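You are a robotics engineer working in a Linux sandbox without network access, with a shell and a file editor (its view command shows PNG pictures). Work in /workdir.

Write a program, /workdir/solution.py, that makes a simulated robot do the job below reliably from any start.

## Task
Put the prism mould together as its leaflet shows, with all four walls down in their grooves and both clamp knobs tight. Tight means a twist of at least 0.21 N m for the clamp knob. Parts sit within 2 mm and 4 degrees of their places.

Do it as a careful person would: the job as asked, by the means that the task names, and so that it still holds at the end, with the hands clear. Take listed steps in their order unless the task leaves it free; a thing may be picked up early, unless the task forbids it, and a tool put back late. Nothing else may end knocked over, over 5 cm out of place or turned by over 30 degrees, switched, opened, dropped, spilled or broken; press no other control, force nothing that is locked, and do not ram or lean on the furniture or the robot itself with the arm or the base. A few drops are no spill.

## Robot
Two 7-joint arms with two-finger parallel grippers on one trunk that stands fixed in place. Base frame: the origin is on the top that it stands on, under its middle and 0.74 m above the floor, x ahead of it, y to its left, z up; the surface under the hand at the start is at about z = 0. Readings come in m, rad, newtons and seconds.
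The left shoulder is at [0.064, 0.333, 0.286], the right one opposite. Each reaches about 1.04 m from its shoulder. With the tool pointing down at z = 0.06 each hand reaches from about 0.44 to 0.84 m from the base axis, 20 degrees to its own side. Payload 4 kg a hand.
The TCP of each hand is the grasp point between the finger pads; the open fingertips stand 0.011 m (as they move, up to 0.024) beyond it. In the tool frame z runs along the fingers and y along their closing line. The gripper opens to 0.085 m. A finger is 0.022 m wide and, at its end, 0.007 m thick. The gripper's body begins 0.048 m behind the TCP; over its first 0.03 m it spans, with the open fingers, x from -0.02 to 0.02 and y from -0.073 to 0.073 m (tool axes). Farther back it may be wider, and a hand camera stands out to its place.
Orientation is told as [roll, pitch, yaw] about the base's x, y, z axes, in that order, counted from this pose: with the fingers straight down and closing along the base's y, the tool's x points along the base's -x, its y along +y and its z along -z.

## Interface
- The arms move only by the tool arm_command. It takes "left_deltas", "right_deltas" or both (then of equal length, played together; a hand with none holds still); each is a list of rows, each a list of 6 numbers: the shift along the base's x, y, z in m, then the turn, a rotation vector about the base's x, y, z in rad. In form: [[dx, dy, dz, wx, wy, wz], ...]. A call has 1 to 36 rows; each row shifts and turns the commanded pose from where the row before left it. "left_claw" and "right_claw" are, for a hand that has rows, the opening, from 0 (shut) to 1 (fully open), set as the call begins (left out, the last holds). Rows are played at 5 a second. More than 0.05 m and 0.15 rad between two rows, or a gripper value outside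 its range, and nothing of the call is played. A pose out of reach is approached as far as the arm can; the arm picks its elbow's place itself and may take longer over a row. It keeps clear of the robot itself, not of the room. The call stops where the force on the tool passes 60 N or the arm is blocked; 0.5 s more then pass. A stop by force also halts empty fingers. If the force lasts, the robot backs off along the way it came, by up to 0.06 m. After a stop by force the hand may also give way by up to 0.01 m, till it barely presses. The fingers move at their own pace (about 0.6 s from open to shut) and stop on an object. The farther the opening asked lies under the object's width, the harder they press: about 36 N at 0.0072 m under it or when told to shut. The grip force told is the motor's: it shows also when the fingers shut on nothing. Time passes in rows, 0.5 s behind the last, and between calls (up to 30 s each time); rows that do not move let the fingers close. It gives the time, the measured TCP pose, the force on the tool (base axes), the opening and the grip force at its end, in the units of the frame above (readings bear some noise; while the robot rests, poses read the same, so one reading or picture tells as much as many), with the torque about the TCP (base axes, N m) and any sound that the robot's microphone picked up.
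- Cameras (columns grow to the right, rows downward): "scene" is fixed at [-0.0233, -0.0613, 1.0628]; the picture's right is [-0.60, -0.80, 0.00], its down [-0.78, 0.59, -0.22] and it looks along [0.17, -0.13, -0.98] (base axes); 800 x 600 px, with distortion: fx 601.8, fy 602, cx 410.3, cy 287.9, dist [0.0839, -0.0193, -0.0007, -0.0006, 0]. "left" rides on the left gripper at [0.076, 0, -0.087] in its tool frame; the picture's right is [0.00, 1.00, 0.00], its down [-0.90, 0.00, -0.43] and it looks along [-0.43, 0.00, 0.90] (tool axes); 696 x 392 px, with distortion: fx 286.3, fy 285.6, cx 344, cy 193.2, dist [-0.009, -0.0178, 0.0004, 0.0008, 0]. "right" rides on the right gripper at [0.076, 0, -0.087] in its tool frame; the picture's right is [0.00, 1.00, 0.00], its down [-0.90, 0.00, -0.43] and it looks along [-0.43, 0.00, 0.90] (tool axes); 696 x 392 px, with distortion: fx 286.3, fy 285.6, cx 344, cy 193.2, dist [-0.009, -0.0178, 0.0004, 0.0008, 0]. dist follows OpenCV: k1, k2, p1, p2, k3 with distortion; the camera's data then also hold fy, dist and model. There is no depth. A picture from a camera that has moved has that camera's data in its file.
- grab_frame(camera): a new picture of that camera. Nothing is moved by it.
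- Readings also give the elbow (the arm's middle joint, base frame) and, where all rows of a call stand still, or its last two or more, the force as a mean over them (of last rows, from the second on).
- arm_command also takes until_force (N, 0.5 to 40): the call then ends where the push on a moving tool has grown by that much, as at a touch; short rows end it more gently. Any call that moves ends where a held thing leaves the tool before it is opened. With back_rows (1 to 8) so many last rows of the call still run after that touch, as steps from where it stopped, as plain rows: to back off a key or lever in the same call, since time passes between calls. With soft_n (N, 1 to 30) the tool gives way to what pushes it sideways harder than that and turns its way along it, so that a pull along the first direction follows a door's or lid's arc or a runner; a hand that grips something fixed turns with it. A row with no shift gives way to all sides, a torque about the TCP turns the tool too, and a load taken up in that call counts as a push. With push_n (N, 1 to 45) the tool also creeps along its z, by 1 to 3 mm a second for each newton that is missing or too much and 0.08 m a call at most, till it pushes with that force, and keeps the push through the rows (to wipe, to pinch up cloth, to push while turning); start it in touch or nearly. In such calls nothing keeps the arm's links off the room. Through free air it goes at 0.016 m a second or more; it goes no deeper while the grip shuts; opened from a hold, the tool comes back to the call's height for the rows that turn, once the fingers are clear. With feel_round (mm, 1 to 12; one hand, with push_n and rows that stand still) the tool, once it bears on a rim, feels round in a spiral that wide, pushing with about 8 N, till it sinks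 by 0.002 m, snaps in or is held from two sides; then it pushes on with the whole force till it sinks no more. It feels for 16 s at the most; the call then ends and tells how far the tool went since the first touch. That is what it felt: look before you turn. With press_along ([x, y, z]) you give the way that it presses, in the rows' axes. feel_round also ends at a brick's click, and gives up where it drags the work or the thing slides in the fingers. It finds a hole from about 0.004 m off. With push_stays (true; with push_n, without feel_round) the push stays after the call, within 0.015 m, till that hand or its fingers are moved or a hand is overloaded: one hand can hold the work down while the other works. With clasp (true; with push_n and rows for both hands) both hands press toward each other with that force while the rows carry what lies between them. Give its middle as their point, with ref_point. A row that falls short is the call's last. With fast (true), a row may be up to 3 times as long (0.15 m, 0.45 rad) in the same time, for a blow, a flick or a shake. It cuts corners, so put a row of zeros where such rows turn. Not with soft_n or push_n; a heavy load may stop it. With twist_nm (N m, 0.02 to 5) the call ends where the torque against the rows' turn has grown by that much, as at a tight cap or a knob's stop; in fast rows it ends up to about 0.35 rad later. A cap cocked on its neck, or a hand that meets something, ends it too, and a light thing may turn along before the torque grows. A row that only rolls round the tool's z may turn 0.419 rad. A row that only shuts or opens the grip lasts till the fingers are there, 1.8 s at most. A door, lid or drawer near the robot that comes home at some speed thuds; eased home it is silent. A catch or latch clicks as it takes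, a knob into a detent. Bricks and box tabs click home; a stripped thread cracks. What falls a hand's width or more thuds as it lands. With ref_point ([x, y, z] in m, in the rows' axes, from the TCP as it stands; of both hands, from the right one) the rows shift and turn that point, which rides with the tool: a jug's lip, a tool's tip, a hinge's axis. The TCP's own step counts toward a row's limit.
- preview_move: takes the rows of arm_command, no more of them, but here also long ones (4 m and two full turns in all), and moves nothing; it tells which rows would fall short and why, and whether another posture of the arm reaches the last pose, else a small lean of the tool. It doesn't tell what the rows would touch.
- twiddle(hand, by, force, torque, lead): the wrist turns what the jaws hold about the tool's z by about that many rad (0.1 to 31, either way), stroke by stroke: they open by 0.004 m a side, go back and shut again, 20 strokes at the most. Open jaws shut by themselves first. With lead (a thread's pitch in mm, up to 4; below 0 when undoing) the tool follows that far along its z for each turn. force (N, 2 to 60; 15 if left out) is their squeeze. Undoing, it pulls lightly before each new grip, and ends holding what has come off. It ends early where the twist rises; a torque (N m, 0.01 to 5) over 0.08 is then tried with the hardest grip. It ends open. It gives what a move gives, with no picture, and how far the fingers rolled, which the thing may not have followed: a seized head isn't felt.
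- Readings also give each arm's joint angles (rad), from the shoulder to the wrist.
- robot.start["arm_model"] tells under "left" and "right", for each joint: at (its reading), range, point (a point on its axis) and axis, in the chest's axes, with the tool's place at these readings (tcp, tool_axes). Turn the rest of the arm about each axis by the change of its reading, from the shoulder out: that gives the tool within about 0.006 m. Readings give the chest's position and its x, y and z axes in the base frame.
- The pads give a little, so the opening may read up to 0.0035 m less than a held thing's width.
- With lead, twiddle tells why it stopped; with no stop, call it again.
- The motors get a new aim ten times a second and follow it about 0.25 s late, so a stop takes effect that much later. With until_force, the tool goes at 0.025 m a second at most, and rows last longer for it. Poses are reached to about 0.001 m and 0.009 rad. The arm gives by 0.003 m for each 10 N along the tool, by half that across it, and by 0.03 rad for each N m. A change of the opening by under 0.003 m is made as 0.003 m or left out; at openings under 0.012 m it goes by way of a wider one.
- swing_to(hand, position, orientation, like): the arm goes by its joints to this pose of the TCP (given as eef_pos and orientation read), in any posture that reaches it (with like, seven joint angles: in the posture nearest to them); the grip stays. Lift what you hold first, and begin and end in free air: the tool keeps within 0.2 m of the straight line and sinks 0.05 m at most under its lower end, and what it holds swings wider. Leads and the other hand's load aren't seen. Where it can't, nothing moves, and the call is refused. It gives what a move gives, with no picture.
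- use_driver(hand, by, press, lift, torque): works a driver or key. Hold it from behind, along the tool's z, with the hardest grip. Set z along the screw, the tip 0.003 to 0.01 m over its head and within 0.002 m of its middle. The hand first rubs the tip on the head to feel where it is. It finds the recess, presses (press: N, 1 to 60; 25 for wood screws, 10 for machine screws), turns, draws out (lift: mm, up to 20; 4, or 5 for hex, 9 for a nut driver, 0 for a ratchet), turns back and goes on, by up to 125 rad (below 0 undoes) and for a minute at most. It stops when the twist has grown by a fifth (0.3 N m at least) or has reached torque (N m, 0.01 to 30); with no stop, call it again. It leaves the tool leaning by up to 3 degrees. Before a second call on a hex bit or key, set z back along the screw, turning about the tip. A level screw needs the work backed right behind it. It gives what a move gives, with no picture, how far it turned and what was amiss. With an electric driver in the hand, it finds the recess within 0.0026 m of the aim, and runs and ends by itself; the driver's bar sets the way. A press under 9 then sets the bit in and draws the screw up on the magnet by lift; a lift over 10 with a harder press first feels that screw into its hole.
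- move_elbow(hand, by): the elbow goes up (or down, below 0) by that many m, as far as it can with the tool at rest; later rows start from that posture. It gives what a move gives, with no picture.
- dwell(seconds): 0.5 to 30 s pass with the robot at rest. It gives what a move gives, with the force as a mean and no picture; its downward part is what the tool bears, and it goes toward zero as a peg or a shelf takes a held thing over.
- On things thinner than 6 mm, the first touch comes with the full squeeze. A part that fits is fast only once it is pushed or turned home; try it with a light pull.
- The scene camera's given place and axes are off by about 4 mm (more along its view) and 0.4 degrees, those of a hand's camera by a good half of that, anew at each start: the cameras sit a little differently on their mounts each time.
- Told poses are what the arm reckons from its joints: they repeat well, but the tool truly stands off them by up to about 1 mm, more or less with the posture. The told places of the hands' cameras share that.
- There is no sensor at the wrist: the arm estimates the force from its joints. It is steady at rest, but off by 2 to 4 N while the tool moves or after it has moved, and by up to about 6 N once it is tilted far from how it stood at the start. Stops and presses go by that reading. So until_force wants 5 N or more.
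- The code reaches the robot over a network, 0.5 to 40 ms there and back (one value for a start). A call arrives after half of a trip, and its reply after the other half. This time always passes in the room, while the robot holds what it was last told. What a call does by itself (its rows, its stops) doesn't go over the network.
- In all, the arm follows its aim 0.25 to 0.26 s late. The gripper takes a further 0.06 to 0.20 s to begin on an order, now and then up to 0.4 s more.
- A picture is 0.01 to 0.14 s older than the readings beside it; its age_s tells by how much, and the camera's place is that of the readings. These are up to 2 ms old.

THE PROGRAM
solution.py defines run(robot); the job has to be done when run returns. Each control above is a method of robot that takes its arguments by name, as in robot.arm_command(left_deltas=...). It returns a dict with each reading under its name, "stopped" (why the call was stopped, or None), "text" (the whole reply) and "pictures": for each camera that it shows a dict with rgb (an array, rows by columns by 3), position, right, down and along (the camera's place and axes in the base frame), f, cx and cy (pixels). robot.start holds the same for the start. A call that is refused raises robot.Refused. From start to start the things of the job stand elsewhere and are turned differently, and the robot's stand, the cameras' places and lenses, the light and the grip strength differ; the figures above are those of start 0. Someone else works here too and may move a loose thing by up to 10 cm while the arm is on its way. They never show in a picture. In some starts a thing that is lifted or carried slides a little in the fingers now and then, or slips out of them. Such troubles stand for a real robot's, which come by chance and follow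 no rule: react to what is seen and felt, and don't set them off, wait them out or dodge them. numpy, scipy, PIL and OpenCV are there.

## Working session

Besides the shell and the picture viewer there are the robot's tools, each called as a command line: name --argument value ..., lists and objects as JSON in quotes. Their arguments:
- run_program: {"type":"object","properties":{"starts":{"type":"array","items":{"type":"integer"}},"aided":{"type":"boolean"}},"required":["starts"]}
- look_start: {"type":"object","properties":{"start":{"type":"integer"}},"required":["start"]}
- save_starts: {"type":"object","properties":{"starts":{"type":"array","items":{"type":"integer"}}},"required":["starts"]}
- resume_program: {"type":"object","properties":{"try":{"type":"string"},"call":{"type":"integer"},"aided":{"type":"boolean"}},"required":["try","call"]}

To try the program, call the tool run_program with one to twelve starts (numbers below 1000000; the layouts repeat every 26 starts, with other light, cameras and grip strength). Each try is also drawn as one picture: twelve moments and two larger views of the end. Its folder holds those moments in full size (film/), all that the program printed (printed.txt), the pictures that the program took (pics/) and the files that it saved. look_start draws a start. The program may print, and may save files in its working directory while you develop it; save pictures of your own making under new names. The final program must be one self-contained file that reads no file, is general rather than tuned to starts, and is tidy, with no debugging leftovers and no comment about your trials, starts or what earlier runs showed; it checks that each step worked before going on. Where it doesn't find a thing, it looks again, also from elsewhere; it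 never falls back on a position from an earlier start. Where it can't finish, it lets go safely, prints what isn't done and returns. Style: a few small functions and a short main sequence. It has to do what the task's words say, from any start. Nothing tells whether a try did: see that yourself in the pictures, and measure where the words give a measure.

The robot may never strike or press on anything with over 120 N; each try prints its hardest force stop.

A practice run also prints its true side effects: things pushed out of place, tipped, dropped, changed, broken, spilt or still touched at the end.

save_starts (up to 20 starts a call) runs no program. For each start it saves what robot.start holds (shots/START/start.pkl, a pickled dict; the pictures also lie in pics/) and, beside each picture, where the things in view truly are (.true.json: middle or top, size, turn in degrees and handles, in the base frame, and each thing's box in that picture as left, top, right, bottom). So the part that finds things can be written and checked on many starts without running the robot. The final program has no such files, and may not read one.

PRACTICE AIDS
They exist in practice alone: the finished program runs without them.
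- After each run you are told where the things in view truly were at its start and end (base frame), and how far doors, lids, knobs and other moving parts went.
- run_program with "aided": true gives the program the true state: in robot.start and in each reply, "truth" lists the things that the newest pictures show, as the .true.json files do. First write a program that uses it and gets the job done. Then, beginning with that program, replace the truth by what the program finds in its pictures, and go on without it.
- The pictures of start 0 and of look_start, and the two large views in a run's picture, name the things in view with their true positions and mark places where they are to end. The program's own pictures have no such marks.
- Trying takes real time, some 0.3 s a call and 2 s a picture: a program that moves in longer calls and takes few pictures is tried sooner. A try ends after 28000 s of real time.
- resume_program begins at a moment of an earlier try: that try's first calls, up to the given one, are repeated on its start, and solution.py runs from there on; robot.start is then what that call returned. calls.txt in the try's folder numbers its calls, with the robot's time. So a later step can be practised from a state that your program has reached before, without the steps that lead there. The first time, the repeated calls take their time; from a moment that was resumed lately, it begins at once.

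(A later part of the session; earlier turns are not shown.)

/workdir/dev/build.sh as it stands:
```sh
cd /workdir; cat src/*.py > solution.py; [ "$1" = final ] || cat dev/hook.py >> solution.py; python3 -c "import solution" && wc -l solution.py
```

```bash
cd /workdir && cat src/g_cell.py src/h_plan.py
```

```text
# ---------------------------------------------------------------- what is where

LEVEL = np.array([0.01, 0.01, 0, 0, 0, 0.15])
TUMBLED = np.array([0.012, 0.012, 0.006, 0.3, 0.3, 0.6])
STANDING = np.array([0.003, 0.003, 0.0006, 0.0015, 0.0015, 0.02])
UNMOVED = np.array([1.2e-4, 1.2e-4, 2e-4, 0.001, 0.001, 0.001])
SURE = 0.45
LOW_FLOOR, HIGH_FLOOR = 0.055, 0.28
PITCH = 0.02
GROUND = np.stack(np.meshgrid(np.arange(-0.4, 1.1, PITCH), np.arange(-1.1, 1.1, PITCH), [0.0], indexing="ij"), -1)[:, :, 0]


def ground_value(layer, points):
    cell = np.clip(np.round((points - GROUND[0, 0])[..., :2] / PITCH).astype(int), 0, np.subtract(layer.shape, 1))
    return layer[cell[..., 0], cell[..., 1]]


def levelled(frame):
    return pose(frame[:3, 3] * [1, 1, 0], np.arctan2(frame[1, 0], frame[0, 0]) * Z)


def laid_flat(shape, frame):
    """The nearest pose in which the thing lies on the table."""
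    ups = shape.rests[:3, 2, :3]
    frame = frame @ shape.turns[((frame @ shape.turns)[:, 2, :3] @ ups.T).max(1).argmax()]
    flat = levelled(frame) @ shape.rests[(ups @ frame[2, :3]).argmax()]
    return moved(flat, ((frame - flat) @ [*shape.middle, 1])[:3] * [1, 1, 0])


class Cell:
    """The robot and all that it has seen.

    `views` are the pictures since anything last moved; `floor` maps the height over which the hands travel.
    """

    def __init__(self, robot):
        self.robot, self.reply = robot, robot.start
        self.arms = [Arm(self, name) for name in HANDS]
        self.things, self.views, self.last_seen = [], [], None
        self.seen, self.bare = np.zeros((2, *GROUND.shape[:2]))
        self.floor = np.full(self.seen.shape, HIGH_FLOOR)
        self.body = MAST + [rod(arm.foot + low * Z, arm.foot + high * Z, radius) for arm in self.arms
                            for low, high, radius in ((0, 0.2, 0.047), (0.255, 0.286, 0.072))]
        for arm in self.arms:
            self.snap(arm, robot.start)

    def of(self, shape):
        return [thing for thing in self.things if thing.shape is shape]

    @property
    def base(self):
        return self.of(BASE)[0]

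    def lacking(self, shape):
        return shape.count - len(self.of(shape))

    def solids(self, *but):
        return self.body + [solid for thing in self.things if thing not in but for solid in thing.solids]

    def screens(self, *but):
        """The main solids of the things, which may hide others."""
        return [thing.solids[0] for thing in self.things + [arm.load.thing for arm in self.arms if arm.load] if thing not in but]

    @property
    def table(self):
        """Which cells of the ground lie within the table's outline."""
        bare = cv2.morphologyEx(np.uint8(self.bare > 0.5 * self.seen + 0.03), cv2.MORPH_OPEN, np.ones((3, 3)))
        _, patches, stats, _ = cv2.connectedComponentsWithStats(bare)
        cells = np.argwhere((stats[patches, cv2.CC_STAT_AREA] > 40) & (bare > 0))
        return cv2.fillConvexPoly(0 * bare, cv2.convexHull(np.int32(cells[:, ::-1])), 1) if len(cells) else 0 * bare + 1

    def snap(self, arm, reply=None):
        if reply is None:
            arm.call("dwell", seconds=0.5)
        picture = (reply or self.robot.grab_frame(camera=arm.name))["pictures"][arm.name]
        balls = hand_balls(arm.read("width"))
        balls[:, :3] = apply(inverse(arm.camera @ pose(*np.split(arm.lens.mount_error, 2))), balls[:, :3])
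        view = View(picture, arm.lens, balls, self.body + arm.solids(arm.posture)[:2] + arm.other.solids(arm.other.posture))
        local = apply(inverse(view.pose), GROUND)
        pixels = arm.lens.pixels(local)
        view.covers = arm.lens.read(view.free, pixels) * np.clip(2.1 - 2.5 * norm(local), 0, 1) * ~screened(view.pose[:3, 3], GROUND + 0.012 * Z, self.screens())
        self.seen += view.covers
        self.bare += view.covers * view.is_material(arm.lens.read(view.colour, pixels), list(MATERIALS).index("table"))
        self.views = self.views[-15:] + [view]
        return view

    def look(self, arm, points, distance, unlike=(), but=None):
        """Bring this hand's camera to where it sees most of the points, from a new side, and take a picture."""
        arm.other.park()
        count = 400
        turns = Rotation.from_rotvec(RANDOM.normal(0, 0.35, (count, 3)) * [1, 1, 0]) * Rotation.from_euler(
            "xz", np.c_[[np.pi - 0.2] * count, RANDOM.uniform(0, 2 * np.pi, count)])
        cameras = np.tile(np.eye(4), (count, 1, 1))
        cameras[:, :3, :3] = turns.as_matrix()
        cameras[:, :3, 3] = RANDOM.choice(points, count) - turns.apply([0, -0.2, 1]) * distance * RANDOM.uniform(0.95, 1.25, (count, 1))
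        local = (points - cameras[:, None, :3, 3]) @ cameras[:, :3, :3]
        framed = (np.abs(local[..., :2] + [0, 0.22] * local[..., 2:]) < [1.1, 0.4] * local[..., 2:]).all(-1)
        gain = (framed * ~screened(cameras[:, None, :3, 3], points, self.solids(but)) * np.minimum(1.2 * distance / norm(local), 1) ** 3).mean(1)
        for view in unlike:
            change = difference(view.pose, cameras)
            gain *= np.minimum(norm(change[:, :3]) / distance + 0.2, 1) * np.minimum(0.4 * norm(change[:, 3:]) + 0.2, 1)
        postures, index = arm.chain.solve(cameras @ inverse(arm.camera), np.array([-0.5, 0, 0.5]))
        gain = gain[index] / (7 + np.abs(postures - arm.posture).max(1) + awkwardness(arm, postures)) * (arm.chain.margin(postures) > 0.1)
        gain *= arm.clearance(postures, arm.balls, arm.obstacles()) > 0.03
        for best in np.argsort(-gain)[:20:5]:
            with contextlib.suppress(Setback):
                if gain[best] > 0:
                    arm.travel(postures[best])
                    return self.snap(arm)
        return self.snap(arm)

    def scan(self, arm, centre=None, radius=2.0):
        """Look at the least seen part of the table on this arm's side, or of a patch of it."""
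        need = cv2.dilate(self.table, np.ones((5, 5))) * np.exp(-2 * sum(view.covers for view in self.views))
        need = need * (norm(GROUND - arm.foot) < 0.9) * (gaps(GROUND[..., None, :], 0, self.body) > 0.01) + 1e-9
        if centre is None:
            need *= np.where(norm(GROUND - arm.foot) < norm(GROUND - arm.other.foot) + 0.1, 1, 0.3)
        else:
            need *= np.exp(-(norm(GROUND - centre) / radius) ** 4)
        points = RANDOM.choice(GROUND.reshape(-1, 3), 150, p=need.ravel() / need.sum())
        return self.look(arm, points + 0.02 * Z, min(0.15 + radius, 0.44), [] if centre is None else self.views[-2:])

    def settle(self, thing, views, fallen=False):
        """Fit a thing's pose to the pictures, flat on the table if in doubt, and note how well they bear it out."""
        shape, screens = thing.shape, self.screens(thing)
        views = [view for view in views if likeness(shape, thing.pose[None], [view], screens)[2] > 0.02] or views
        for improve in (refine, right_way_round) if shape is PLATE else (refine,):
            thing.pose = flat = improve(shape, thing.pose, views, TUMBLED if fallen else LEVEL, screens)
        if fallen:
            lying = laid_flat(shape, thing.pose)
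            if thing.distance(lying) < (0.04 if gaps(apply(lying, shape.outer), 0, self.solids(thing)) > 0.001 else 0.008):
                flat = refine(shape, lying, views, LEVEL, screens)
        scores = merit(shape, np.array([thing.pose, flat]), views, screens)
        lead = 0.06 - 20 * apply(thing.pose, shape.edges[:, 0])[:, 2].min(initial=0)
        thing.pose, thing.score = (flat, scores[1]) if scores[1] + lead > scores[0] else (thing.pose, scores[0])
        return thing

    def promise(self, shape, poses, views, count):
        """A rough merit of these poses, lower where known things explain the same part of the pictures."""
        eyes, cores = np.array([view.pose[:3, 3] for view in views])[:, None, None], apply(poses, shape.core[::3])
        explained = screened(eyes, cores + 0.3 * (cores - eyes), self.screens(*self.of(BASE))).mean((0, 2))
        return merit(shape, poses, views, self.screens(), 3.5, count) * (1 - 0.5 * explained)

    def candidates(self, shape, views, fallen):
        """The likeliest places of things of one kind in these pictures."""
        table, poses = cv2.blur(np.float32(self.table), (5, 5)), []
        rests = shape.rests if fallen or shape.rounded else shape.rests[:1]
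        rests = [pose(height * Z) @ rest for rest in rests for height in ((0, 0.01, 0.05) if fallen else (0,))]
        for view in views:
            tried = guesses(shape, view, rests)
            feet = apply(tried, np.outer(shape.body[:, 0], X))
            tried = tried[(ground_value(table, feet) > 0.3).all(1) & (gaps(apply(tried, shape.core), 0, self.solids()) > 0)]
            poses += list(tried[np.argsort(-self.promise(shape, tried, [view], 40))[:40]])
        poses = np.reshape(poses, (-1, 4, 4))
        promise, cores = self.promise(shape, poses, views, 160), apply(poses, shape.core)
        for _ in range(self.lacking(shape) + 5):
            if promise.max(initial=0) > 0.1:
                best = promise.argmax()
                thing = self.settle(Thing(shape, poses[best]), views, fallen or shape.rounded)
                borne = gaps(apply(thing.pose, shape.edges[:, 0]), 0, self.screens(*self.of(LEAFLET)), 0) < 0.025
                thing.score = min(1.3 * thing.score, *merit(shape, thing.pose[None], self.views, self.screens()))
                thing.score *= 0.6 + 0.4 * borne * ground_value(table, thing.middle)
                promise *= np.clip(norm(cores - cores[best]).mean(1) / 0.04 - 0.2, 0, 1)
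                promise[gaps(cores, 0, thing.solids) < 0.003] *= np.clip(2.5 - 4 * thing.score, 0, 0.7) if shape is WALL else 0.6
                yield thing

    def detect(self, shapes, fallen=False):
        """Add the new things of these kinds that the fresh pictures show. Gives the place of the best doubtful one."""
        views = [view.without(self.things) for view in self.views]
        found = [thing for shape, anyhow in itertools.product(shapes, {False, fallen}) if self.lacking(shape) and views
                 for thing in self.candidates(shape, views, anyhow)]
        for thing in sorted(found, key=lambda thing: -thing.score):
            if self.lacking(thing.shape) and gaps(apply(thing.pose, thing.shape.core), 0, self.solids()) > 0:
                if thing.score < SURE:
                    return thing.middle
                self.things.append(thing)
        return None

    def forget(self, thing):
        self.things.remove(thing)
        self.views, self.last_seen = self.views[-1:], thing.middle

    def confirm(self, thing, arm):
        """Take a picture and fit the thing to it; forget the thing if it is not there."""
        view = self.snap(arm)
        if likeness(thing.shape, thing.pose[None], [view], self.screens(thing))[2] < 0.15:
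            return
        agreeing = [old for old in self.views[:-1] if merit(thing.shape, thing.pose[None], [old], self.screens(thing)) > SURE]
        before, fallen = thing.middle, thing.tumbled or thing.shape.rounded
        if self.settle(thing, [view], fallen).score < 0.8 * SURE:
            self.forget(thing)
            raise Setback(f"the {thing.shape.name} is not where it was")
        if norm(thing.middle - before) < 0.006:
            self.settle(thing, agreeing[-4 if fallen else -1:] + [view], fallen)

    def locate_base(self, arm, views):
        """Where this arm now finds the base. The fitted parts move along; a small change is believed only in part."""
        thought, screens = self.base.pose @ arm.skew, self.screens(self.base)
        seen = fit(BASE, thought, views, STANDING, screens, (6, 3, 2, 2))
        if np.abs(apply(seen - thought, BASE.body)).max() < 0.003:
            seen = fit(BASE, thought, views, UNMOVED, screens)
        for thing in self.things:
            if thing.fitted or thing is self.base:
                thing.pose = levelled(seen) @ inverse(thought) @ thing.pose
        return levelled(seen)

    def on_base(self, thing):
        return gaps(apply(thing.pose, thing.shape.core) * [1, 1, 0], 0.005, self.base.solids[:1]) < 0

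    def calibrate(self, arm):
        """Find how the camera sits on the hand, from pictures of the base with the wrist rolled three ways."""
        arm.other.park()
        leans = RANDOM.normal(0, 0.2, (60, 3)) * [1, 1, 0]
        postures, index = arm.chain.solve([pose(self.base.middle, lean) @ pose(0.12 * Z, DOWN) for lean in leans])
        postures[:, 6] = np.copysign(2.1, arm.posture[6])
        room = arm.clearance(postures, swept(arm.balls), arm.obstacles())
        cost = 5 * norm(leans[index]) + awkwardness(arm, postures) + 200 * np.maximum(0.03 - room, 0)
        arm.travel(postures[cost.argmin()])
        views, roll = [self.snap(arm)], -np.copysign(2.1, arm.posture[6]) * arm.chain.forward(arm.posture)[1][0, 6]
        for _ in range(2):
            arm.move(moved(arm.aim, 0 * Z, roll))
            views.append(self.snap(arm))
        seen = self.base.pose
        for reaches in (16, 12, 8, 6), (4, 3, 2, 2):
            seen = levelled(fit(BASE, seen, views, STANDING, self.screens(self.base), reaches, [arm.lens]))
        self.base.pose, arm.skew, arm.other.skew = seen, pose(), inverse(seen) @ self.base.pose

    def find_landmarks(self):
        self.detect([LEAFLET, BASE])
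        if self.lacking(BASE) or self.lacking(LEAFLET):
            raise Setback("the base or the leaflet was not found")

    def survey(self):
        """Look the table over from high up, make sure of the tall leaflet, set both cameras by the base, and find the things."""
        self.sweep()
        self.find_landmarks()
        leaflet = self.of(LEAFLET)[0]
        self.look(self.nearest_arm(leaflet.middle), apply(leaflet.pose, LEAFLET.spots[:, :3] * [1.5, 1, 1]), 0.45, but=leaflet)
        self.things.remove(leaflet)
        self.find_landmarks()
        self.floor[cv2.dilate(self.table, np.ones((11, 11))) > 0] = LOW_FLOOR
        for arm in self.arms:
            self.calibrate(arm)
        self.detect(SHAPES)
        return True

    def nearest_arm(self, place):
        """The arm that has this place in easiest reach."""
        return min(self.arms, key=lambda arm: abs(norm(place - arm.foot) - 0.5))

    def sweep(self):
        for arm in self.arms[::-1]:
            for _ in range(4):
                self.scan(arm)

    def loose(self, shape):
        return [thing for thing in self.of(shape) if not thing.fitted]

    def search(self, shape):
        """Look for a missing part ever farther around the place where one was last seen, and closely at anything like it."""
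        known, likely = len(self.of(shape)), self.detect([shape], True)
        for radius in (0.12, 0.15, 0.3, None, 0.3, None, 2, None, None, 2, None):
            centre = self.last_seen if radius else likely
            if len(self.of(shape)) > known:
                break
            if radius == 2:
                self.sweep()
            elif centre is not None:
                self.scan(self.nearest_arm(centre), centre, radius or 0.12)
            else:
                continue
            likely = self.detect([shape], True)


# ---------------------------------------------------------------- choosing arm, grasp and destination

PLAIN = 7


def awkwardness(arm, postures):
    """A cost for postures that are near a joint's end, twisted, turned backward, or far from the present one."""
    backward = np.maximum([np.abs(postures[:, 0]) - 1.4, -0.3 - postures[:, 1], -postures[:, 5]], 0)
    return (0.08 / (arm.chain.margin(postures) + 0.01) + postures ** 2 @ [0, 0, 0.5, 0, 0.15, 0, 0] + [3, 8, 3] @ backward
            + 0.15 * np.abs(postures - arm.posture).max(1))


def arm_holds(arm, thing, frame, grasps, wanted, solids):
    """For each wanted grasp: the cost of holding the thing so at this place, and the arm's posture."""
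    costs, chosen = np.full(len(grasps.tools), np.inf), np.zeros((len(grasps.tools), 7))
    tools = ((frame @ thing.shape.turns)[:, None] @ grasps.tools[wanted]).reshape(-1, 4, 4)
    downward = tools[:, 2, 2] < -0.3
    postures, index = arm.chain.solve(tools[downward], np.linspace(-1.2, 1.2, 5))
    if len(index):
        numbers, tools = np.resize(np.flatnonzero(wanted), len(tools))[downward][index], tools[downward][index]
        room = arm.clearance(postures, grasps.hands[numbers], solids, False)
        raised, liftable = arm.chain.follow(postures, pose((thing.shape.depth + 0.01) * Z) @ tools)
        cost = 8 * (1 + tools[:, 2, 2]) + 0.012 / np.maximum(room, 1e-6) + awkwardness(arm, postures)
        cost += RANDOM.uniform(0, 1.5 * thing.attempts, len(grasps.tools))[numbers] + RANDOM.uniform(0, 2 * thing.attempts)
        cost[(room < 0.0012) | ~liftable | (arm.chain.margin(raised) < 0.01)] = np.inf
        order = np.argsort(-cost)
        costs[numbers[order]], chosen[numbers[order]] = cost[order], postures[order]
    return costs, chosen


def holds(cell, thing, frame, grasps, wanted):
    """The same for both arms, each with the other one parked."""
    wanted = np.broadcast_to(wanted, (2, len(grasps.tools)))
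    both = [arm_holds(arm, thing, frame, grasps, own, arm.obstacles(thing)) for arm, own in zip(cell.arms, wanted)]
    return [np.array(column) for column in zip(*both)]


def stations(cell, thing, seat, arms):
    """Poses on the bare table in which the thing can be set down to be grasped anew, the handiest for these arms first."""
    places = GROUND[cv2.erode(np.uint8(cell.bare > 0.6 * cell.seen + 0.05), np.ones((5, 5))) > 0]
    room = gaps(places[:, None], 0, cell.solids(thing)) - thing.shape.body[1, 0]
    unhandy = sum(10 * (norm(places - arm.foot) - 0.52) ** 2 for arm in arms) + 4 * np.maximum(0.15 - places[:, 0], 0)
    cost = norm(places - thing.middle) + norm(places - seat[:3, 3]) + unhandy + 4 * np.maximum(0.1 - room, 0)
    cost[room < 0.04] = np.inf
    for count in range(12):
        place = places[cost.argmin()]
        cost[norm(places - place) < 0.09] += 0.7
        rest = thing.shape.rests[int(count % 3 == 2 and thing.shape.rounded)]
        yield pose(place + 0.001 * thing.attempts * Z, RANDOM.uniform(0, 2 * np.pi) * Z) @ rest


def best_transfer(cell, thing, seat, grasps, taking):
    """The cheapest way to bring a thing to its seat or nearer to that, given the costs of taking it.

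    Gives the cost, the arm and grasp by their numbers, where to put the thing (None: in the other hand), and the posture there.
    """
    own, takable = thing.shape.grasps, np.isfinite(taking)
    putting, postures = holds(cell, thing, seat, grasps, takable & (grasps.uses == "fit"))
    options = [(taking + putting, seat, postures), (np.where(grasps.uses == "pass", taking + 30, np.inf), None, postures)]
    takable &= grasps.uses != "pass"
    if options[0][0].min() > 20 and takable.any():
        fitting = holds(cell, thing, seat, own, (own.uses == "fit") & (own.costs < PLAIN))[0] + own.costs
        for station in stations(cell, thing, seat, [cell.arms[costs.min(1).argmin()] for costs in (taking, fitting)]):
            putting, postures = holds(cell, thing, station, grasps, takable)
            onward = holds(cell, thing, station, own, np.isfinite(fitting))[0] + fitting
            options.append((taking + putting + 8 + min(onward.min(), 60), station, postures))
            if sum(option[0].min() < 60 for option in options) > 3:
                break
    costs, place, postures = min(options, key=lambda option: option[0].min())
    choice = np.unravel_index(costs.argmin(), costs.shape)
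    return costs[choice], choice, place, postures[choice]


def meeting(giver):
    """Where the other hand can take over the load: the giver's posture, the taker's, and the number of its grasp."""
    taker, load, grasps = giver.other, giver.load, giver.load.thing.shape.grasps
    frames = np.array([pose(RANDOM.uniform([0.25, -0.25, 0.15], [0.6, 0.25, 0.3]), RANDOM.uniform(0, 2 * np.pi) * Z)
                       @ rolled(RANDOM.uniform(-60, 60)) for _ in range(300)])
    postures, index = giver.chain.solve(frames @ load.grasp, np.array([-0.6, 0, 0.6]))
    backed, can_back = giver.chain.follow(postures, frames[index] @ load.grasp @ pose(-0.07 * Z))
    room = np.minimum(*(giver.clearance(ends, load.balls, giver.obstacles()) for ends in (postures, backed)))
    costs = awkwardness(giver, postures) + 15 * frames[index, 2, 3]
    costs[~can_back | (giver.chain.margin(backed) < 0.05) | (room < 0.015)] = np.inf
    options, wanted = [], (grasps.uses != "pass") & (grasps.tools == grasps.squared).all((1, 2))
    for best in np.argsort(costs)[:40]:
        solids = giver.cell.solids() + giver.solids(postures[best], False)
        taking, reaching = arm_holds(taker, load.thing, frames[index[best]], grasps, wanted, solids)
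        number = np.argmin(taking + grasps.costs)
        options.append((costs[best] + taking[number] + grasps.costs[number], postures[best], reaching[number], number))
    return cheapest(options, "the hands cannot meet")


def cheapest(options, trouble):
    cost, *choice = min(options, key=lambda option: option[0], default=[np.inf])
    if cost == np.inf:
        raise Setback(trouble)
    return choice


def best_pick(cell, part, seat):
    """The loose part of this kind that is easiest to fit: with the arm, the grasp's number and the posture.

    If none can be reached, they may have been seen wrongly and are to be looked for anew.
    """
    options = []
    for wanted, thing in itertools.product((part.grasps.costs < PLAIN, part.grasps.costs >= PLAIN), cell.loose(part)):
        if any(option[2] is thing and option[0] < 20 - 5 * thing.attempts for option in options):
            continue
        taking, postures = holds(cell, thing, thing.pose, part.grasps, wanted)
        cost, (side, number), *_ = best_transfer(cell, thing, seat, part.grasps, taking + part.grasps.costs)
        options.append((cost + 5 * thing.attempts - 80 * cell.on_base(thing), cell.arms[side], thing, number, postures[side, number]))
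    if all(option[0] == np.inf for option in options):
        for thing in cell.loose(part):
            cell.forget(thing)
    return cheapest(options, f"no {part.name} can be reached")
```

```bash
cd /workdir && cat src/i_work.py
```

```text
# ---------------------------------------------------------------- taking and putting

FIRM = np.array([4e-4, 4e-4, 2e-4, 0.002, 0.002, 0.005])
SLID = np.array([0.001, 6e-4, 0.04, 0.004, 0.004, 0.006])
PIVOTED = np.array([0.012, 6e-4, 0.012, 0.004, 0.3, 0.006])
PITCH_MM, THREAD, TIGHT = 1.25, 38.0, 0.35


class Load:
    """A part in a hand. `grasp` is the tool's pose in the part's frame."""

    def __init__(self, thing, grasp, width, use):
        self.thing, self.grasp, self.width, self.use, self.sunk = thing, grasp, width, use, False

    @property
    def balls(self):
        outer = apply(inverse(self.grasp), self.thing.shape.outer)
        return np.vstack([hand_balls(self.width), np.c_[outer, np.full(len(outer), 0.003)]])


def aim_anew(arm, thing, number, limit):
    """The tool's target, moved along with the thing as a new picture shows it."""
    part, before = thing.shape, thing.pose
    tool, hand = part.grasps.tools[number], part.grasps.hands[number]
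    if not thing.fitted:
        arm.cell.confirm(thing, arm)
    seen = part.nearest(thing.pose, before)
    for place in seen, part.unspun(seen, before):
        thing.pose, target = place, place @ tool
        if (norm(difference(before @ tool, target) * np.repeat([1, 0.03], 3)) < limit and arm.chain.follow(arm.posture, target, 12)[1]
                and gaps(apply(target, hand[:, :3]), hand[:, 3], arm.obstacles(thing), 0) > -0.001):
            return target
    raise Setback(f"the {part.name} lies otherwise than was thought")


def approach(arm, thing, number, posture):
    """Bring the open fingers round a thing, looking at it from above and again once they are there."""
    grasps = thing.shape.grasps
    thing.pose = thing.shape.nearest(thing.pose, arm.chain.forward(posture)[2][0] @ inverse(grasps.tools[number]))
    shifts, hover = arm.way_out(posture, grasps.hands[number], arm.obstacles())
    arm.other.park()
    arm.withdraw()
    arm.grip(grasps.widths[number] + JAW_PLAY)
    arm.travel(hover)
    arm.enter(aim_anew(arm, thing, number, 0.015), shifts)
    arm.move(aim_anew(arm, thing, number, 0.006))


def grasp(arm, thing, number):
    """Shut the fingers on a thing that lies between them."""
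    grasps = thing.shape.grasps
    load = Load(thing, grasps.squared[number] @ inverse(thing.pose @ grasps.tools[number]) @ arm.tool, grasps.widths[number], grasps.uses[number])
    arm.grip(load.width - 0.01)
    arm.cell.views = []
    if abs(arm.read("width") - load.width) > 0.003:
        arm.grip(load.width + JAW_PLAY)
        raise Setback(f"the fingers did not shut on the {thing.shape.name}")
    arm.load = load


def take(arm, thing, number, posture):
    """Grasp a thing and lift it."""
    approach(arm, thing, number, posture)
    grasp(arm, thing, number)
    arm.cell.things.remove(thing)
    arm.load.sunk = arm.cell.on_base(thing)
    if thing.tumbled and arm.load.use == "fit":
        arm.load.use = "move"
    arm.withdraw()


def hand_over(giver):
    """Pass the load to the other hand, which takes it the right way up."""
    taker, thing, grasps = giver.other, giver.load.thing, giver.load.thing.shape.grasps
    giving, taking, number = meeting(giver)
    giver.travel(giving)
    shifts, hover = taker.way_out(taking, grasps.hands[number], giver.cell.solids() + giver.solids(giving))
    taker.grip(grasps.widths[number] + JAW_PLAY)
    taker.travel(hover)
    inspect(giver)
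    thing.pose = thing.shape.nearest(thing.pose, taker.chain.forward(taking)[2][0] @ inverse(grasps.tools[number]))
    taker.enter(thing.pose @ grasps.tools[number], shifts)
    grasp(taker, thing, number)
    giver.grip(giver.load.width + JAW_PLAY)
    giver.load = None
    giver.move(giver.aim @ pose(-0.07 * Z))


def seen_grasp(arm, view):
    """The grasp as a picture shows it: as it was, unless the load has clearly slid down or turned between the pads."""
    close, part, up = copy.copy(view), arm.load.thing.shape, arm.tool[2, :3]
    upright = pose(turn=np.arctan2(-up[0], up[2]) * Y)
    close.told, thought = upright @ arm.camera, upright @ inverse(arm.load.grasp)
    seen = fit(part, thought, [close], FIRM, reaches=(3, 2, 2))
    for spread, lead in (SLID, 0.03), (PIVOTED, 0.25 if part is WALL and arm.load.use == "fit" else 0.08):
        seen = best_of(part, [seen, refine(part, seen, [close], spread)], [close], (), lead)
    return inverse(part.unspun(seen, thought)) @ upright


def inspect(arm):
    """Take a picture and find from it how the load sits in the fingers."""
    view, load = arm.cell.snap(arm), arm.load
    if abs(arm.read("width") - load.width) > 0.004:
        raise Setback(f"the {load.thing.shape.name} slipped out")
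    load.grasp = seen_grasp(arm, view)
    load.thing.pose = view.told @ inverse(arm.camera) @ inverse(load.grasp)
    return view


def put(arm, seat):
    """Bring the load to its seat if that can be done as it is held, else to a place to grasp it anew."""
    cell, load = arm.cell, arm.load
    arm.other.park()
    inspect(arm)
    held = Grasps([(load.grasp, load.grasp, load.width, 0, load.use)], 0.002)
    taking = np.array([[0 if one is arm else np.inf] for one in cell.arms])
    cost, _, place, posture = best_transfer(cell, load.thing, seat, held, taking)
    if cost == np.inf:
        raise Setback(f"there is no place for the {load.thing.shape.name}")
    if place is None:
        return hand_over(arm)
    part, tool = load.thing.shape, arm.chain.forward(posture)[2][0]
    aimed = part.nearest(place, tool @ inverse(load.grasp))
    rise = part.depth + 0.008 if place is seat else 0.012
    shifts, hover = arm.way_out(posture, load.balls, arm.obstacles(), rise)
    arm.travel(hover)
    inspect(arm)
    arm.enter(moved(aimed @ load.grasp, rise * Z), np.subtract(shifts, rise * Z))
    if place is seat:
        let_go(arm, insert(arm, aimed), True)
    else:
        set_down(arm)


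def insert(arm, seat):
    """Lower the load into its seat as the camera sees that, feeling for the way in. Gives the seat."""
    cell, load, part = arm.cell, arm.load, arm.load.thing.shape
    on_base = inverse(cell.base.pose) @ seat
    seat = cell.locate_base(arm, [cell.views[-1], inspect(arm)]) @ on_base
    home = seat @ load.grasp
    above = moved(home, (part.depth + 0.002) * Z)
    if norm(difference(arm.aim, above) * np.repeat([1, 0.1], 3)) > 0.012:
        raise Setback(f"the {part.name} has shifted")
    arm.move(above)
    load.sunk = True
    if part is WALL:
        arm.wiggle(0.0017 * (1 + min(load.thing.jams, 2)) * seat[:3, 0], 0.003 * seat[:3, 1], 0.01)
    height = arm.lower(home[2, 3], part.push)
    if height > part.proud and part is not WALL:
        arm.feel_round()
        height = arm.lower(home[2, 3], part.push) - 0.002 * (part is KNOB)
    if height > part.proud:
        load.use, load.thing.jams = "move", load.thing.jams + 1
        raise Setback(f"the {part.name} did not go in")
    spread_plates(arm, seat)
    return moved(seat, height * Z) if part is KNOB else seat


def spread_plates(arm, seat):
    """Leave the next wall room: push a seated plate out against its pins, or both plates with a seated inner wall."""
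    part, home = arm.load.thing.shape, arm.aim
    inner = part is WALL and norm((seat - arm.cell.base.pose)[:2, 3]) < 0.03
    for way in [X, -X, 0 * X] if inner else [Y] * (part is PLATE):
        arm.move(moved(home, 0.0055 * seat[:3, :3] @ way), 0.001, 16)


def let_go(arm, place, fitted=False):
    """Open the fingers, leaving the load at this place."""
    thing = arm.load.thing
    arm.grip(arm.load.width + JAW_PLAY)
    thing.pose, thing.fitted = place, fitted
    arm.load, arm.cell.views = None, []
    arm.cell.things.append(thing)


def set_down(arm):
    """Lower the load until it bears on something, and let it go."""
    part, held = arm.load.thing.shape, inverse(arm.load.grasp)
    on_table = arm.lower(arm.aim[2, 3] - apply(arm.aim @ held, part.outer)[:, 2].min(), 6) < 0.02
    let_go(arm, laid_flat(part, arm.tool @ held) if on_table else arm.tool @ held)


def reach_knob(arm, knob):
    """Have the fingers of an arm that has room for the strokes round a knob on its stud. Gives that arm."""
    def cramp(one, postures):
        return 200 * np.maximum(0.08 - one.chain.margin(postures * [1, 1, 1, 1, 1, 1, 0]), 0)

    cell, grasps = arm.cell, KNOB.grasps
    if norm((arm.tool - knob.pose @ grasps.tools[0])[:3, 3]) > 0.02 or cramp(arm, arm.posture):
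        costs, postures = holds(cell, knob, knob.pose, grasps, grasps.uses == "fit")
        costs += grasps.costs + list(map(cramp, cell.arms, postures))
        side, number = cheapest([(cost, *choice) for choice, cost in np.ndenumerate(costs)], "the clamp knob is out of reach")
        arm = cell.arms[side]
        approach(arm, knob, number, postures[side, number])
    return arm


def screw_down(arm, knob):
    """Turn a knob till it is tight and a second try turns it no more. Tells whether it went all the way down."""
    for _ in range(8):
        arm.move(moved(arm.aim, (knob.pose - arm.aim @ pose(PADS))[:3, 3] * [1, 1, 0]))
        stopped = arm.twiddle(31, lead=PITCH_MM, torque=TIGHT)
        turn = arm.cell.reply.get("fingers rolled", 0)
        knob.pose, knob.turned = moved(knob.pose, -turn / (2 * np.pi) * PITCH_MM / 1000 * Z), knob.turned + turn
        tight = "torque asked for" in stopped and turn < 0.5
        if "no room" in stopped or tight and knob.turned > 0.6 * THREAD:
            return tight
        if tight:
            arm.twiddle(-knob.turned - 2, lead=-PITCH_MM)
        if tight or "hold nothing" in stopped or knob.turned > 1.5 * THREAD:
            knob.fitted, knob.turned = False, 0.0
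            break
    return False


def tighten(arm, knob):
    """Tighten a knob that sits on its stud, and take the hand off it."""
    knob.attempts += 1
    arm = reach_knob(arm, knob)
    tight = screw_down(arm, knob)
    arm.grip(KNOB.grasps.widths[0] + JAW_PLAY)
    arm.move(moved(arm.aim, 0.03 * Z))
    if not tight:
        raise Setback("the clamp knob did not screw down")


def check_seated(arm, thing):
    """Look whether a part sits in its place."""
    arm.withdraw()
    views, screens = [arm.cell.snap(arm)], arm.cell.screens(thing)
    thing.fitted = merit(thing.shape, fit(thing.shape, thing.pose, views, 3 * FIRM, screens)[None], views, screens)[0] > SURE
    if not thing.fitted:
        raise Setback(f"the {thing.shape.name} does not sit in its place")


def recover(cell):
    """After a setback: forget a load that is gone and lift the hands."""
    for arm in cell.arms:
        if arm.load and arm.read("width") < arm.load.width - 0.004:
            arm.load, cell.last_seen, cell.views = None, arm.tool[:3, 3] * [1, 1, 0], []
            arm.grip(OPEN / 2)
        with contextlib.suppress(Setback):
            try:
                arm.withdraw()
            except Setback:
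                if arm.load:
                    set_down(arm)
                arm.withdraw()


def occupant(cell, part, seat):
    return next((thing for thing in cell.of(part) if thing.fitted and thing.distance(seat) < 0.02), None)


def bring(cell, part, seat):
    """Carry a part of this kind to its seat or one stage toward it, unless one is there. Gives the arm at work."""
    if occupant(cell, part, seat):
        return min(cell.arms, key=lambda arm: norm((arm.tool - seat)[:3, 3]))
    arm = next((arm for arm in cell.arms if arm.load), None)
    if arm is None:
        if cell.lacking(part):
            cell.search(part)
        arm, thing, *hold = best_pick(cell, part, seat)
        thing.attempts += 1
        take(arm, thing, *hold)
    else:
        arm.load.thing.attempts += 1
    put(arm, seat)
    return arm


def install(cell, part, on_base):
    """Work toward fitting a part of this kind at its place on the base. Tells whether it is now fitted."""
    seat = cell.base.pose @ on_base
    arm = bring(cell, part, seat)
    thing = occupant(cell, part, seat)
    if thing:
        (tighten if part is KNOB else check_seated)(arm, thing)
    return thing is not None


def persist(cell, step, *details):
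    """Repeat a step, through any setbacks, until it is done. Tells whether it was."""
    for _ in range(24):
        try:
            if step(cell, *details):
                return True
        except Setback as setback:
            print(f"Trying again: {setback}.")
            recover(cell)
    return False


# ---------------------------------------------------------------- the job

STEPS = [("the left end plate", PLATE, pose((-0.105, 0, 0.01), np.pi / 2 * Z)),
         ("the right end plate", PLATE, pose((0.105, 0, 0.01), -np.pi / 2 * Z)),
         *((f"wall {count + 1}", WALL, pose((0, 0.075 - 0.05 * count, 0.01))) for count in range(4)),
         ("the left knob", KNOB, pose((-0.105, 0, 0.016))),
         ("the right knob", KNOB, pose((0.105, 0, 0.016)))]


def run(robot):
    cell, todo = Cell(robot), list(STEPS)
    if persist(cell, Cell.survey):
        while todo and persist(cell, install, *todo[0][1:]):
            todo.pop(0)
    for arm in cell.arms * 2:
        with contextlib.suppress(Setback):
            if arm.load:
                set_down(arm)
            arm.park()
    print("Not done: " + ", ".join(step[0] for step in todo) + "." if todo else "The mould is assembled and both knobs are tight.")
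```

```bash
cd /workdir && sh dev/build.sh && ls runs | tail -5
```

```text
1678 solution.py
028_start203
028_start224
029_start224
030_start224
031_start224
```

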